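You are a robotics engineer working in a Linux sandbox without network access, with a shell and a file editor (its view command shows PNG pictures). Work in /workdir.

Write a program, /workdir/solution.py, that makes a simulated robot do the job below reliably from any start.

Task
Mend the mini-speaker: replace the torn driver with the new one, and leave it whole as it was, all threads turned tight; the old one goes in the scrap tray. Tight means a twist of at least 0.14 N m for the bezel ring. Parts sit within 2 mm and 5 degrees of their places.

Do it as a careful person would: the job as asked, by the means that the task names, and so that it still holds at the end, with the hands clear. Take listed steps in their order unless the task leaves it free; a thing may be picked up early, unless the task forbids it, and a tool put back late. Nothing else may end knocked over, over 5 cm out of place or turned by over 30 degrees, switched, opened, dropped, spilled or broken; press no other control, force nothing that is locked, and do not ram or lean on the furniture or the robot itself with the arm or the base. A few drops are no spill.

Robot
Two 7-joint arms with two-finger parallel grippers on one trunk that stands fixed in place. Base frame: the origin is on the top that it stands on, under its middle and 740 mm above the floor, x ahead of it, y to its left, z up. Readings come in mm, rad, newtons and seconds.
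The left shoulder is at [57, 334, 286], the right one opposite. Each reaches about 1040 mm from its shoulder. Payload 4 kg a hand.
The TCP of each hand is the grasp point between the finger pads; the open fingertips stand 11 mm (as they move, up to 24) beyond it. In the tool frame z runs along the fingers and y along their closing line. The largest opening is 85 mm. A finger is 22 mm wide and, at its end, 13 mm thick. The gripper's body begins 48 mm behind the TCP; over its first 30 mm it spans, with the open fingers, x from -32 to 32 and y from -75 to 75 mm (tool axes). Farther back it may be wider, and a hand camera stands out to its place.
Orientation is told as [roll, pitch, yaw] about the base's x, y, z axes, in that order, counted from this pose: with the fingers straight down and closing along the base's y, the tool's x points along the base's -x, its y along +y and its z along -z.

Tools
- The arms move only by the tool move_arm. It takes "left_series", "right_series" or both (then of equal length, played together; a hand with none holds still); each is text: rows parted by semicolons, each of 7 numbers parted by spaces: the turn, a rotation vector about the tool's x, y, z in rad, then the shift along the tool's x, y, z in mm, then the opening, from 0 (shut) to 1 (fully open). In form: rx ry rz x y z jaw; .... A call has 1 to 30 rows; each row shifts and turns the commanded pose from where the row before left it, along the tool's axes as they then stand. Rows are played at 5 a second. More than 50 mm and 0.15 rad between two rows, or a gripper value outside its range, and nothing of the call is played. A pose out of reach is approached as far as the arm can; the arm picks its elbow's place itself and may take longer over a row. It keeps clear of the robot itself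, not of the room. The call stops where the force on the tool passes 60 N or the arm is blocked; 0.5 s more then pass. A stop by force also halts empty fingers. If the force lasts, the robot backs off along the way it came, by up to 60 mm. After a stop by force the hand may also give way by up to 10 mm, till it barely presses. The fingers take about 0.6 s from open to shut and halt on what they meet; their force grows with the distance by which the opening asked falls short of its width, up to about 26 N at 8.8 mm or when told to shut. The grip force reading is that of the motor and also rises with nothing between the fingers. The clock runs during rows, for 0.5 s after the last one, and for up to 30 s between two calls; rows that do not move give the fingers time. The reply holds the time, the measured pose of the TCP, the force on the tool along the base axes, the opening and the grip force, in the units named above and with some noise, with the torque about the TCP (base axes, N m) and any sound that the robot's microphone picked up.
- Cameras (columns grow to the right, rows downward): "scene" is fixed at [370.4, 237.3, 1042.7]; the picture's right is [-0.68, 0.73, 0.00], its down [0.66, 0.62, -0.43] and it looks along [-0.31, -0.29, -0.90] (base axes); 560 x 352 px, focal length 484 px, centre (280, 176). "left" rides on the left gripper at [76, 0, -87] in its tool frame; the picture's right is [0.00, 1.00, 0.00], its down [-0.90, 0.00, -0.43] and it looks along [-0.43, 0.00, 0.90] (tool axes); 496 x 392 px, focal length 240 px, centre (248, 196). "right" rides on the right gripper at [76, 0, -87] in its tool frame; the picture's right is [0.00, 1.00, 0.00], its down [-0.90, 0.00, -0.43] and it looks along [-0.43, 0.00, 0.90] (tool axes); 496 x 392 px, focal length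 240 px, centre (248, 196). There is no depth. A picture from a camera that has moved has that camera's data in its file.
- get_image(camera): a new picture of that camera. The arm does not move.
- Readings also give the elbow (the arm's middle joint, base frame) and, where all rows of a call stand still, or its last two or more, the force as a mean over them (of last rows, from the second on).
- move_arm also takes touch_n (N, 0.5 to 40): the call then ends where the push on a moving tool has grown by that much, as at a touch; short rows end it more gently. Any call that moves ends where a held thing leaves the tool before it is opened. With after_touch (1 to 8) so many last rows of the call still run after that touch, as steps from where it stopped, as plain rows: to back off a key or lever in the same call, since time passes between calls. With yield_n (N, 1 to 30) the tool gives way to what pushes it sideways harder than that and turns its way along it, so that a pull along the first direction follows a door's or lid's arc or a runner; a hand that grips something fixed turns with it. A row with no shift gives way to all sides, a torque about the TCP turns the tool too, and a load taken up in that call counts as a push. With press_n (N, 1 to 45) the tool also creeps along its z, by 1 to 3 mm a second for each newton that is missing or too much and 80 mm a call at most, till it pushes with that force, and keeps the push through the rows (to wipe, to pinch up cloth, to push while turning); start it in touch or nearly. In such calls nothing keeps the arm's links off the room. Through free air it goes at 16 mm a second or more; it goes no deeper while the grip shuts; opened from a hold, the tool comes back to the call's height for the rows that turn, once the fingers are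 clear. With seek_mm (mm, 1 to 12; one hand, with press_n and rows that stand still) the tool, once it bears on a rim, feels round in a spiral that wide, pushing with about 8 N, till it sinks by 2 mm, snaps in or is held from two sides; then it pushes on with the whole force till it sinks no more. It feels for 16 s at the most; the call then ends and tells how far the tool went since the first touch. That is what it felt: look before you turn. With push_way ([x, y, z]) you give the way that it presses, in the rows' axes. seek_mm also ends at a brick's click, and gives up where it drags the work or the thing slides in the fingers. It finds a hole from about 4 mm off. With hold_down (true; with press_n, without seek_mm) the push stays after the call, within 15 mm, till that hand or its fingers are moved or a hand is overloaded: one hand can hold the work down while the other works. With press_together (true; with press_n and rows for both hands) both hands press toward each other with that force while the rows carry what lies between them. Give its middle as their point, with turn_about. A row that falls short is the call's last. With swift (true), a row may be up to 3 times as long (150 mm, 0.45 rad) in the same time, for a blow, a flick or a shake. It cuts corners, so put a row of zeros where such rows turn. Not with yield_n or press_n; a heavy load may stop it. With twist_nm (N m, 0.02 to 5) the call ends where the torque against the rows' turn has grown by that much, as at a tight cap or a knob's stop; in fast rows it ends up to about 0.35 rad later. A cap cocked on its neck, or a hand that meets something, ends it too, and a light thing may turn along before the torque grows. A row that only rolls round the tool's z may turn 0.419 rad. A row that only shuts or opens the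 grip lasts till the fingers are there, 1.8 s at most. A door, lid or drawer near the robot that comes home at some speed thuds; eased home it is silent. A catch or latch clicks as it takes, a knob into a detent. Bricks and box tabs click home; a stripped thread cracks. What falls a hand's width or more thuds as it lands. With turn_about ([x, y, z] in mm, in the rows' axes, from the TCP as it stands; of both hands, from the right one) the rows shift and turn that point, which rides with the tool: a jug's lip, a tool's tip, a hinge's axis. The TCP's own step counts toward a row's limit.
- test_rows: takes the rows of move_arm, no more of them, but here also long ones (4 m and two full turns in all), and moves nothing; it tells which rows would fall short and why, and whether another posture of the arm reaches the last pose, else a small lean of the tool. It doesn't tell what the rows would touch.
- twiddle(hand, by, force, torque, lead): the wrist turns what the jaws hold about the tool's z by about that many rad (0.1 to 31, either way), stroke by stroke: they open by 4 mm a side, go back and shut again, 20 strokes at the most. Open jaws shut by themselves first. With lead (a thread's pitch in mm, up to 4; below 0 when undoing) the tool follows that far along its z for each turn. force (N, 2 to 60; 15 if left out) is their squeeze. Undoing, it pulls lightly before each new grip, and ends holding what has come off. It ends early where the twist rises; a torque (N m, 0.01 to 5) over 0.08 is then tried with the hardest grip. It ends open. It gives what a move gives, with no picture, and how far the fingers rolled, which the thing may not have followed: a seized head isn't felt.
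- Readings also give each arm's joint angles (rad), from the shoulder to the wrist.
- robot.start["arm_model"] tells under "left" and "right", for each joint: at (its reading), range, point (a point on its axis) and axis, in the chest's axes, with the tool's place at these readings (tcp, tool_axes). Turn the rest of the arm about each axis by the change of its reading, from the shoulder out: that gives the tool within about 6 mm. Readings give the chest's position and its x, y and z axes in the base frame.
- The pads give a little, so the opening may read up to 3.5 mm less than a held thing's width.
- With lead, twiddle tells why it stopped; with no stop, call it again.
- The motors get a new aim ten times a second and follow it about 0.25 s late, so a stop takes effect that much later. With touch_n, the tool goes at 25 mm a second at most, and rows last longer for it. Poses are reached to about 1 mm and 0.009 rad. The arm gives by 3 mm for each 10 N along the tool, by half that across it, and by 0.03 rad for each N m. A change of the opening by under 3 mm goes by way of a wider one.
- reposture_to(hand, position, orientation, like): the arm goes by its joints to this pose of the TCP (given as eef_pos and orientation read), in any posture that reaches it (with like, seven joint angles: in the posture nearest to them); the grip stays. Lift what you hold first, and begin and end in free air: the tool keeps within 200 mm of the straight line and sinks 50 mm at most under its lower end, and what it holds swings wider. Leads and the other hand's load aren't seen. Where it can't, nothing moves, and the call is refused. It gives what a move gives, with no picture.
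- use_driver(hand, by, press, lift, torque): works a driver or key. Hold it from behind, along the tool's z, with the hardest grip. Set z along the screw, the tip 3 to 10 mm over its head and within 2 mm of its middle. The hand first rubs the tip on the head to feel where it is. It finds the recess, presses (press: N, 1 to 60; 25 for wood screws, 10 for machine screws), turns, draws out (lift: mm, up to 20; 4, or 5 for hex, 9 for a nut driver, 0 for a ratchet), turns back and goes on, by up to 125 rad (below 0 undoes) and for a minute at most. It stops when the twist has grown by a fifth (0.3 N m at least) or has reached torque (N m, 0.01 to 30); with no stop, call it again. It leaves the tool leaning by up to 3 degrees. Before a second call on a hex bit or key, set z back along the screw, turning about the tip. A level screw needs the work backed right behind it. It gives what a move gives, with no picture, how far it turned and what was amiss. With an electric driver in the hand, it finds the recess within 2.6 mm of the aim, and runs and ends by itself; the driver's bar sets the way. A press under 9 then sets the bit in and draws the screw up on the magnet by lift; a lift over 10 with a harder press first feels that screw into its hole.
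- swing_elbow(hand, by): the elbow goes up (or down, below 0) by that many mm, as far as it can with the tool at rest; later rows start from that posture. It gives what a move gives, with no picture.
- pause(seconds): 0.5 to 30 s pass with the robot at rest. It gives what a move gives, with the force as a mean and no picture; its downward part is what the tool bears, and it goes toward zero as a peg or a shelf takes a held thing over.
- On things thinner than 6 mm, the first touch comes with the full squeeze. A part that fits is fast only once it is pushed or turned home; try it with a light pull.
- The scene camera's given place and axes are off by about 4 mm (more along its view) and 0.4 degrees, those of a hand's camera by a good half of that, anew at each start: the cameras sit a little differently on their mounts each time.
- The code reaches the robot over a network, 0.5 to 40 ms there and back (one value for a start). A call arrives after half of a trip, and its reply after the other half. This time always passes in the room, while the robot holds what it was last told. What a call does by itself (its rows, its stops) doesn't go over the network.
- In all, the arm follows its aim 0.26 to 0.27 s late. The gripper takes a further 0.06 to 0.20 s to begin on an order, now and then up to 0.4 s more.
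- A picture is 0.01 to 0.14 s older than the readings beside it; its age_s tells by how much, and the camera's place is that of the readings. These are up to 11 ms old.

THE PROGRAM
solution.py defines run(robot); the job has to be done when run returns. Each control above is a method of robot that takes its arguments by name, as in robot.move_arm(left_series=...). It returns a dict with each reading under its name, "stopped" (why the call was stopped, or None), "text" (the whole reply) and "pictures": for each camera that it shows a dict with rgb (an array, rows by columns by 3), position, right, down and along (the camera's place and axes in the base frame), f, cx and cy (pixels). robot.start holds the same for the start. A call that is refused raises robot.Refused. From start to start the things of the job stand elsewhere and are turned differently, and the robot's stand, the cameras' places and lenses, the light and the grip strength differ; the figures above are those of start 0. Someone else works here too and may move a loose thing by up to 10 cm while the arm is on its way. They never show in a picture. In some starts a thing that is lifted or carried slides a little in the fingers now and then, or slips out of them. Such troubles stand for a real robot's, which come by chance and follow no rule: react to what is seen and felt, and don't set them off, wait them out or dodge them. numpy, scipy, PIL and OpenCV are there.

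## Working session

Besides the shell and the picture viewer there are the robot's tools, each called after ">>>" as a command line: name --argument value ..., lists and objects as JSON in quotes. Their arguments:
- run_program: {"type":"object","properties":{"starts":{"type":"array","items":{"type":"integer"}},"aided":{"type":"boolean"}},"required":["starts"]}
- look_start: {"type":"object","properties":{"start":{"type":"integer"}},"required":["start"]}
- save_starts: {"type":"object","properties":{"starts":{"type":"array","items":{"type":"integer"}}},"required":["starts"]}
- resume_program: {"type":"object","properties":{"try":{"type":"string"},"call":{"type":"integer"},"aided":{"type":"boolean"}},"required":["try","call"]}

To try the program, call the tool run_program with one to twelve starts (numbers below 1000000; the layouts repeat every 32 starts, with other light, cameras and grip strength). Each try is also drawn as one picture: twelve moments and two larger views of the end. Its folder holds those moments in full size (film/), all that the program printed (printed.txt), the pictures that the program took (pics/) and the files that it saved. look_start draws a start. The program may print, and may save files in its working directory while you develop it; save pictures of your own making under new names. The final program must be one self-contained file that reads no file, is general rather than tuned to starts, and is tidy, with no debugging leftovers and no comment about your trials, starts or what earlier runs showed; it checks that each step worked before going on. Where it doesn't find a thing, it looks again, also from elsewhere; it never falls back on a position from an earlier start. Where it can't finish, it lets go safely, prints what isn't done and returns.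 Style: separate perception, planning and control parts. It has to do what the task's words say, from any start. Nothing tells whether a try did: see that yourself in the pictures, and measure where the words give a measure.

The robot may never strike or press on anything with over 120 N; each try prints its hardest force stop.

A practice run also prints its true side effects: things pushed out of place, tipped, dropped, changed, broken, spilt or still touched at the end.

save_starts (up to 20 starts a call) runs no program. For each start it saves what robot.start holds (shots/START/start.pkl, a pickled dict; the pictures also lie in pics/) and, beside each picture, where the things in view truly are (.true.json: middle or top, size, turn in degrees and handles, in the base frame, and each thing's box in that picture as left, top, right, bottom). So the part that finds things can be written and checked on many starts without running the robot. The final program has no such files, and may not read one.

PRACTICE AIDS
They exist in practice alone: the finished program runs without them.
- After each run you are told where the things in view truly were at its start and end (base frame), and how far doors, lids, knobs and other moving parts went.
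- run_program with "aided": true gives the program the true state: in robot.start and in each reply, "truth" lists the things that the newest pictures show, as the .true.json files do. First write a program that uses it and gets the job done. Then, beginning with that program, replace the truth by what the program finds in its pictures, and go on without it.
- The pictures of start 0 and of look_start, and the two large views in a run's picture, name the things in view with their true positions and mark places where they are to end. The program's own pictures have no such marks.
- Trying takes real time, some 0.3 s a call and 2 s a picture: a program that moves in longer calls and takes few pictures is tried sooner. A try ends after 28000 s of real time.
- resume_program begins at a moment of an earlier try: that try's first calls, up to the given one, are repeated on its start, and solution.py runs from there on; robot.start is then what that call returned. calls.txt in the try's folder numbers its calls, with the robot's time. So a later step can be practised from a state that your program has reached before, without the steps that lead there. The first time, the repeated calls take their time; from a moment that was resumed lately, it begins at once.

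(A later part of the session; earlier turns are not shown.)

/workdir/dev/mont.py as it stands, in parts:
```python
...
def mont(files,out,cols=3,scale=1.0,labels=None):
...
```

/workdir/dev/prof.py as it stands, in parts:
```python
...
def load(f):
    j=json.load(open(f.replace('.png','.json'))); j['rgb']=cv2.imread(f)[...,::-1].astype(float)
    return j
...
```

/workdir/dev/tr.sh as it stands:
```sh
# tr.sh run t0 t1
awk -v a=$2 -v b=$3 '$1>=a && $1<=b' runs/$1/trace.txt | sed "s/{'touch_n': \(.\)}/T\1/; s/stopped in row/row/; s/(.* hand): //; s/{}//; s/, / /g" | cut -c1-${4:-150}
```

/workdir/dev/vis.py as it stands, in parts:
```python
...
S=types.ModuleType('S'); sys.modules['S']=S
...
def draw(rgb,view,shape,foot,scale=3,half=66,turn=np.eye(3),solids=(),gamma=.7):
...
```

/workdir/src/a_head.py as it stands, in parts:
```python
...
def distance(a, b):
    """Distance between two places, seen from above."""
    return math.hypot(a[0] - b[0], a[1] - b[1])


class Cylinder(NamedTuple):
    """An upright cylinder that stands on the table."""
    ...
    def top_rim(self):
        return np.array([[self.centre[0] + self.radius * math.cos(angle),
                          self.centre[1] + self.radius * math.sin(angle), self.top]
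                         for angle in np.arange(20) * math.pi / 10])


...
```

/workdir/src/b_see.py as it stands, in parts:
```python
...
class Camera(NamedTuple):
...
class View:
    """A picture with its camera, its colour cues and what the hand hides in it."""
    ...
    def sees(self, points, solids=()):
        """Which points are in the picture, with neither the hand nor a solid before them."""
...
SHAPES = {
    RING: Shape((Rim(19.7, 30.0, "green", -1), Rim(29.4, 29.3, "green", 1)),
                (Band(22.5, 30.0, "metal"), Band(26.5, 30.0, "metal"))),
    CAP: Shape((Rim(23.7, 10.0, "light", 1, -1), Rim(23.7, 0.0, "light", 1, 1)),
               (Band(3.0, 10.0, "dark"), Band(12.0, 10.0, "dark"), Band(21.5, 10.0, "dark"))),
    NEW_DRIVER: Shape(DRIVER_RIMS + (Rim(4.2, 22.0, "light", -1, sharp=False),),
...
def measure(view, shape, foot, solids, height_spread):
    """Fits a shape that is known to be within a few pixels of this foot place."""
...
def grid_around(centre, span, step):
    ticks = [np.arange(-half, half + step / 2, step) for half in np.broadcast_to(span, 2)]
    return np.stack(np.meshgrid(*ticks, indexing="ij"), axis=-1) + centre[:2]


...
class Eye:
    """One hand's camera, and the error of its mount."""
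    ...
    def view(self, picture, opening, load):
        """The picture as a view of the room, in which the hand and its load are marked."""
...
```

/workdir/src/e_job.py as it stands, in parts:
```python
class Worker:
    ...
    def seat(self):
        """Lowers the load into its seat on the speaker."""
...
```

>>> run_program --starts '[3,4,8,14]' --aided true

```text
start 3: the program ran to its end; ended at 1271 s after 1254 calls; force stops 0; side effects: none; picture: runs/037_start3/film.png
truly, at the start (base frame, mm): mini-speaker body middle [127.0, -137.0, 27.0], turned -114.0 degrees; new driver middle [214.0, -43.0, 14.0], turned 87.0 degrees; mesh cap middle [127.0, -137.0, 68.0], turned -114.0 degrees; bezel ring middle [127.0, -137.0, 61.0], turned -114.0 degrees; torn driver middle [127.0, -137.0, 53.0], turned -114.0 degrees; can scrap top [120.0, 110.0, 4.0], turned -90.0 degrees; lid middle [550.0, -480.0, 153.0], turned -70.0 degrees; leaflet middle [445.0, 13.0, 133.0], turned -106.0 degrees; penetrating oil can middle [550.0, -480.0, 81.0], turned -70.0 degrees; glue bottle middle [550.0, 320.0, 88.0], turned -90.0 degrees
truly, at the end (base frame, mm): mini-speaker body middle [137.0, -198.0, 27.0], turned -154.0 degrees; new driver middle [136.0, -199.0, 53.0], turned 47.0 degrees; mesh cap middle [136.0, -199.0, 68.0], turned -114.0 degrees; bezel ring middle [137.0, -198.0, 61.0], turned -99.0 degrees; torn driver middle [119.0, 106.0, 18.0], turned -151.0 degrees; can scrap top [120.0, 110.0, 4.0], turned -90.0 degrees; lid middle [550.0, -480.0, 153.0], turned -70.0 degrees; scrap tray middle [120.0, 110.0, 14.0], turned -90.0 degrees; leaflet middle [445.0, 13.0, 133.0], turned -106.0 degrees; penetrating oil can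 middle [550.0, -480.0, 81.0], turned -70.0 degrees
Stopped: the ring does not get tight. Not done: screw the bezel ring tight.

start 4: the program ran to its end; ended at 1280 s after 1253 calls; force stops 0; side effects: none; picture: runs/037_start4/film.png
truly, at the start (base frame, mm): mini-speaker body middle [145.0, -67.0, 27.0], turned 76.0 degrees; new driver middle [88.0, 56.0, 14.0], turned 126.0 degrees; mesh cap middle [145.0, -67.0, 68.0], turned 76.0 degrees; bezel ring middle [145.0, -67.0, 61.0], turned 76.0 degrees; torn driver middle [145.0, -67.0, 53.0], turned 76.0 degrees; can scrap top [18.0, -133.0, 4.0], turned 94.0 degrees
truly, at the end (base frame, mm): mini-speaker body middle [148.0, -88.0, 27.0], turned 56.0 degrees; new driver middle [148.0, -88.0, 53.0], turned 130.0 degrees; mesh cap middle [148.0, -87.0, 68.0], turned 17.0 degrees; bezel ring middle [148.0, -88.0, 61.0], turned 98.0 degrees; torn driver middle [19.0, -133.0, 18.0], turned 82.0 degrees; can scrap top [18.0, -133.0, 4.0], turned 94.0 degrees; scrap tray middle [18.0, -133.0, 14.0], turned 94.0 degrees; leaflet middle [-241.0, -59.0, 133.0], turned 77.0 degrees
Stopped: the ring does not get tight. Not done: screw the bezel ring tight.

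start 8: the program ran to its end; ended at 1187 s after 1208 calls; force stops 0; side effects: none; picture: runs/037_start8/film.png
truly, at the start (base frame, mm): mini-speaker body middle [149.0, -36.0, 27.0], turned -46.0 degrees; new driver middle [130.0, -205.0, 14.0], turned 173.0 degrees; mesh cap middle [149.0, -36.0, 68.0], turned -46.0 degrees; bezel ring middle [149.0, -36.0, 61.0], turned -46.0 degrees; torn driver middle [149.0, -36.0, 53.0], turned -46.0 degrees; can scrap top [120.0, 110.0, 4.0], turned -90.0 degrees; leaflet middle [418.0, -31.0, 133.0], turned -87.0 degrees; lid middle [550.0, -480.0, 153.0], turned -70.0 degrees; penetrating oil can middle [550.0, -480.0, 81.0], turned -70.0 degrees; glue bottle middle [550.0, 320.0, 88.0], turned -90.0 degrees
truly, at the end (base frame, mm): mini-speaker body middle [162.0, -103.0, 27.0], turned -79.0 degrees; new driver middle [162.0, -104.0, 53.0], turned 136.0 degrees; mesh cap middle [162.0, -104.0, 68.0], turned -90.0 degrees; bezel ring middle [162.0, -103.0, 61.0], turned -28.0 degrees; torn driver middle [120.0, 105.0, 18.0], turned -42.0 degrees; can scrap top [120.0, 110.0, 4.0], turned -90.0 degrees; leaflet middle [418.0, -31.0, 133.0], turned -87.0 degrees; scrap tray middle [120.0, 110.0, 14.0], turned -90.0 degrees; lid middle [550.0, -480.0, 153.0], turned -70.0 degrees; penetrating oil can middle [550.0, -480.0, 81.0], turned -70.0 degrees
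Stopped: the ring does not get tight. Not done: screw the bezel ring tight.

start 14: the program ran to its end; ended at 525 s after 445 calls; force stops 0; side effects: none; picture: runs/037_start14/film.png
truly, at the start (base frame, mm): mini-speaker body middle [52.0, 196.0, 27.0], turned -96.0 degrees; new driver middle [83.0, 99.0, 14.0], turned 75.0 degrees; mesh cap middle [52.0, 196.0, 68.0], turned -96.0 degrees; bezel ring middle [52.0, 196.0, 61.0], turned -96.0 degrees; torn driver middle [52.0, 196.0, 53.0], turned -96.0 degrees; can scrap top [210.0, 35.0, 4.0], turned 56.0 degrees; cross screwdriver middle [250.0, 569.0, 101.0], turned -90.0 degrees; leaflet middle [446.0, 68.0, 133.0], turned -92.0 degrees; electric cross screwdriver middle [249.0, 653.0, 159.0], turned -90.0 degrees; glue bottle middle [550.0, 520.0, 88.0], turned -90.0 degrees; way bar (green end pushed in: it drives in; red: o middle [244.0, 653.0, 108.0], slid to 5.0 (shut -5.0, open 5.0); scrap tray middle [210.0, 35.0, 14.0], turned 56.0 degrees; lid middle [550.0, -280.0, 153.0], turned -70.0 degrees; leaflet middle [428.0, 950.0, 133.0], turned -90.0 degrees; penetrating oil can middle [550.0, -280.0, 81.0], turned -70.0 degrees; clamp ring middle [85.0, 680.0, 4.0], turned -90.0 degrees
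truly, at the end (base frame, mm): mini-speaker body middle [60.0, 204.0, 27.0], turned -103.0 degrees; new driver middle [60.0, 205.0, 53.0], turned 127.0 degrees; mesh cap middle [14.0, 39.0, 5.0], turned 78.0 degrees; bezel ring middle [160.0, 191.0, 15.0], turned 32.0 degrees; torn driver middle [210.0, 35.0, 18.0], turned -124.0 degrees; can scrap top [210.0, 35.0, 4.0], turned 56.0 degrees; scrap tray middle [210.0, 35.0, 14.0], turned 56.0 degrees; leaflet middle [446.0, 68.0, 133.0], turned -92.0 degrees; cross screwdriver middle [250.0, 569.0, 101.0], turned -90.0 degrees; glue bottle middle [550.0, 520.0, 88.0], turned -90.0 degrees
truly, parts that move: way bar (green end pushed in: it drives in; red: o slides from -5 (shut) to 5 (open) mm: 5 at the start, 5 to 5 on the way, 5 at the end
Stopped: the fingers did not close on the mesh cap. Not done: lay the mesh cap aside; fit the bezel ring; screw the bezel ring tight.
```

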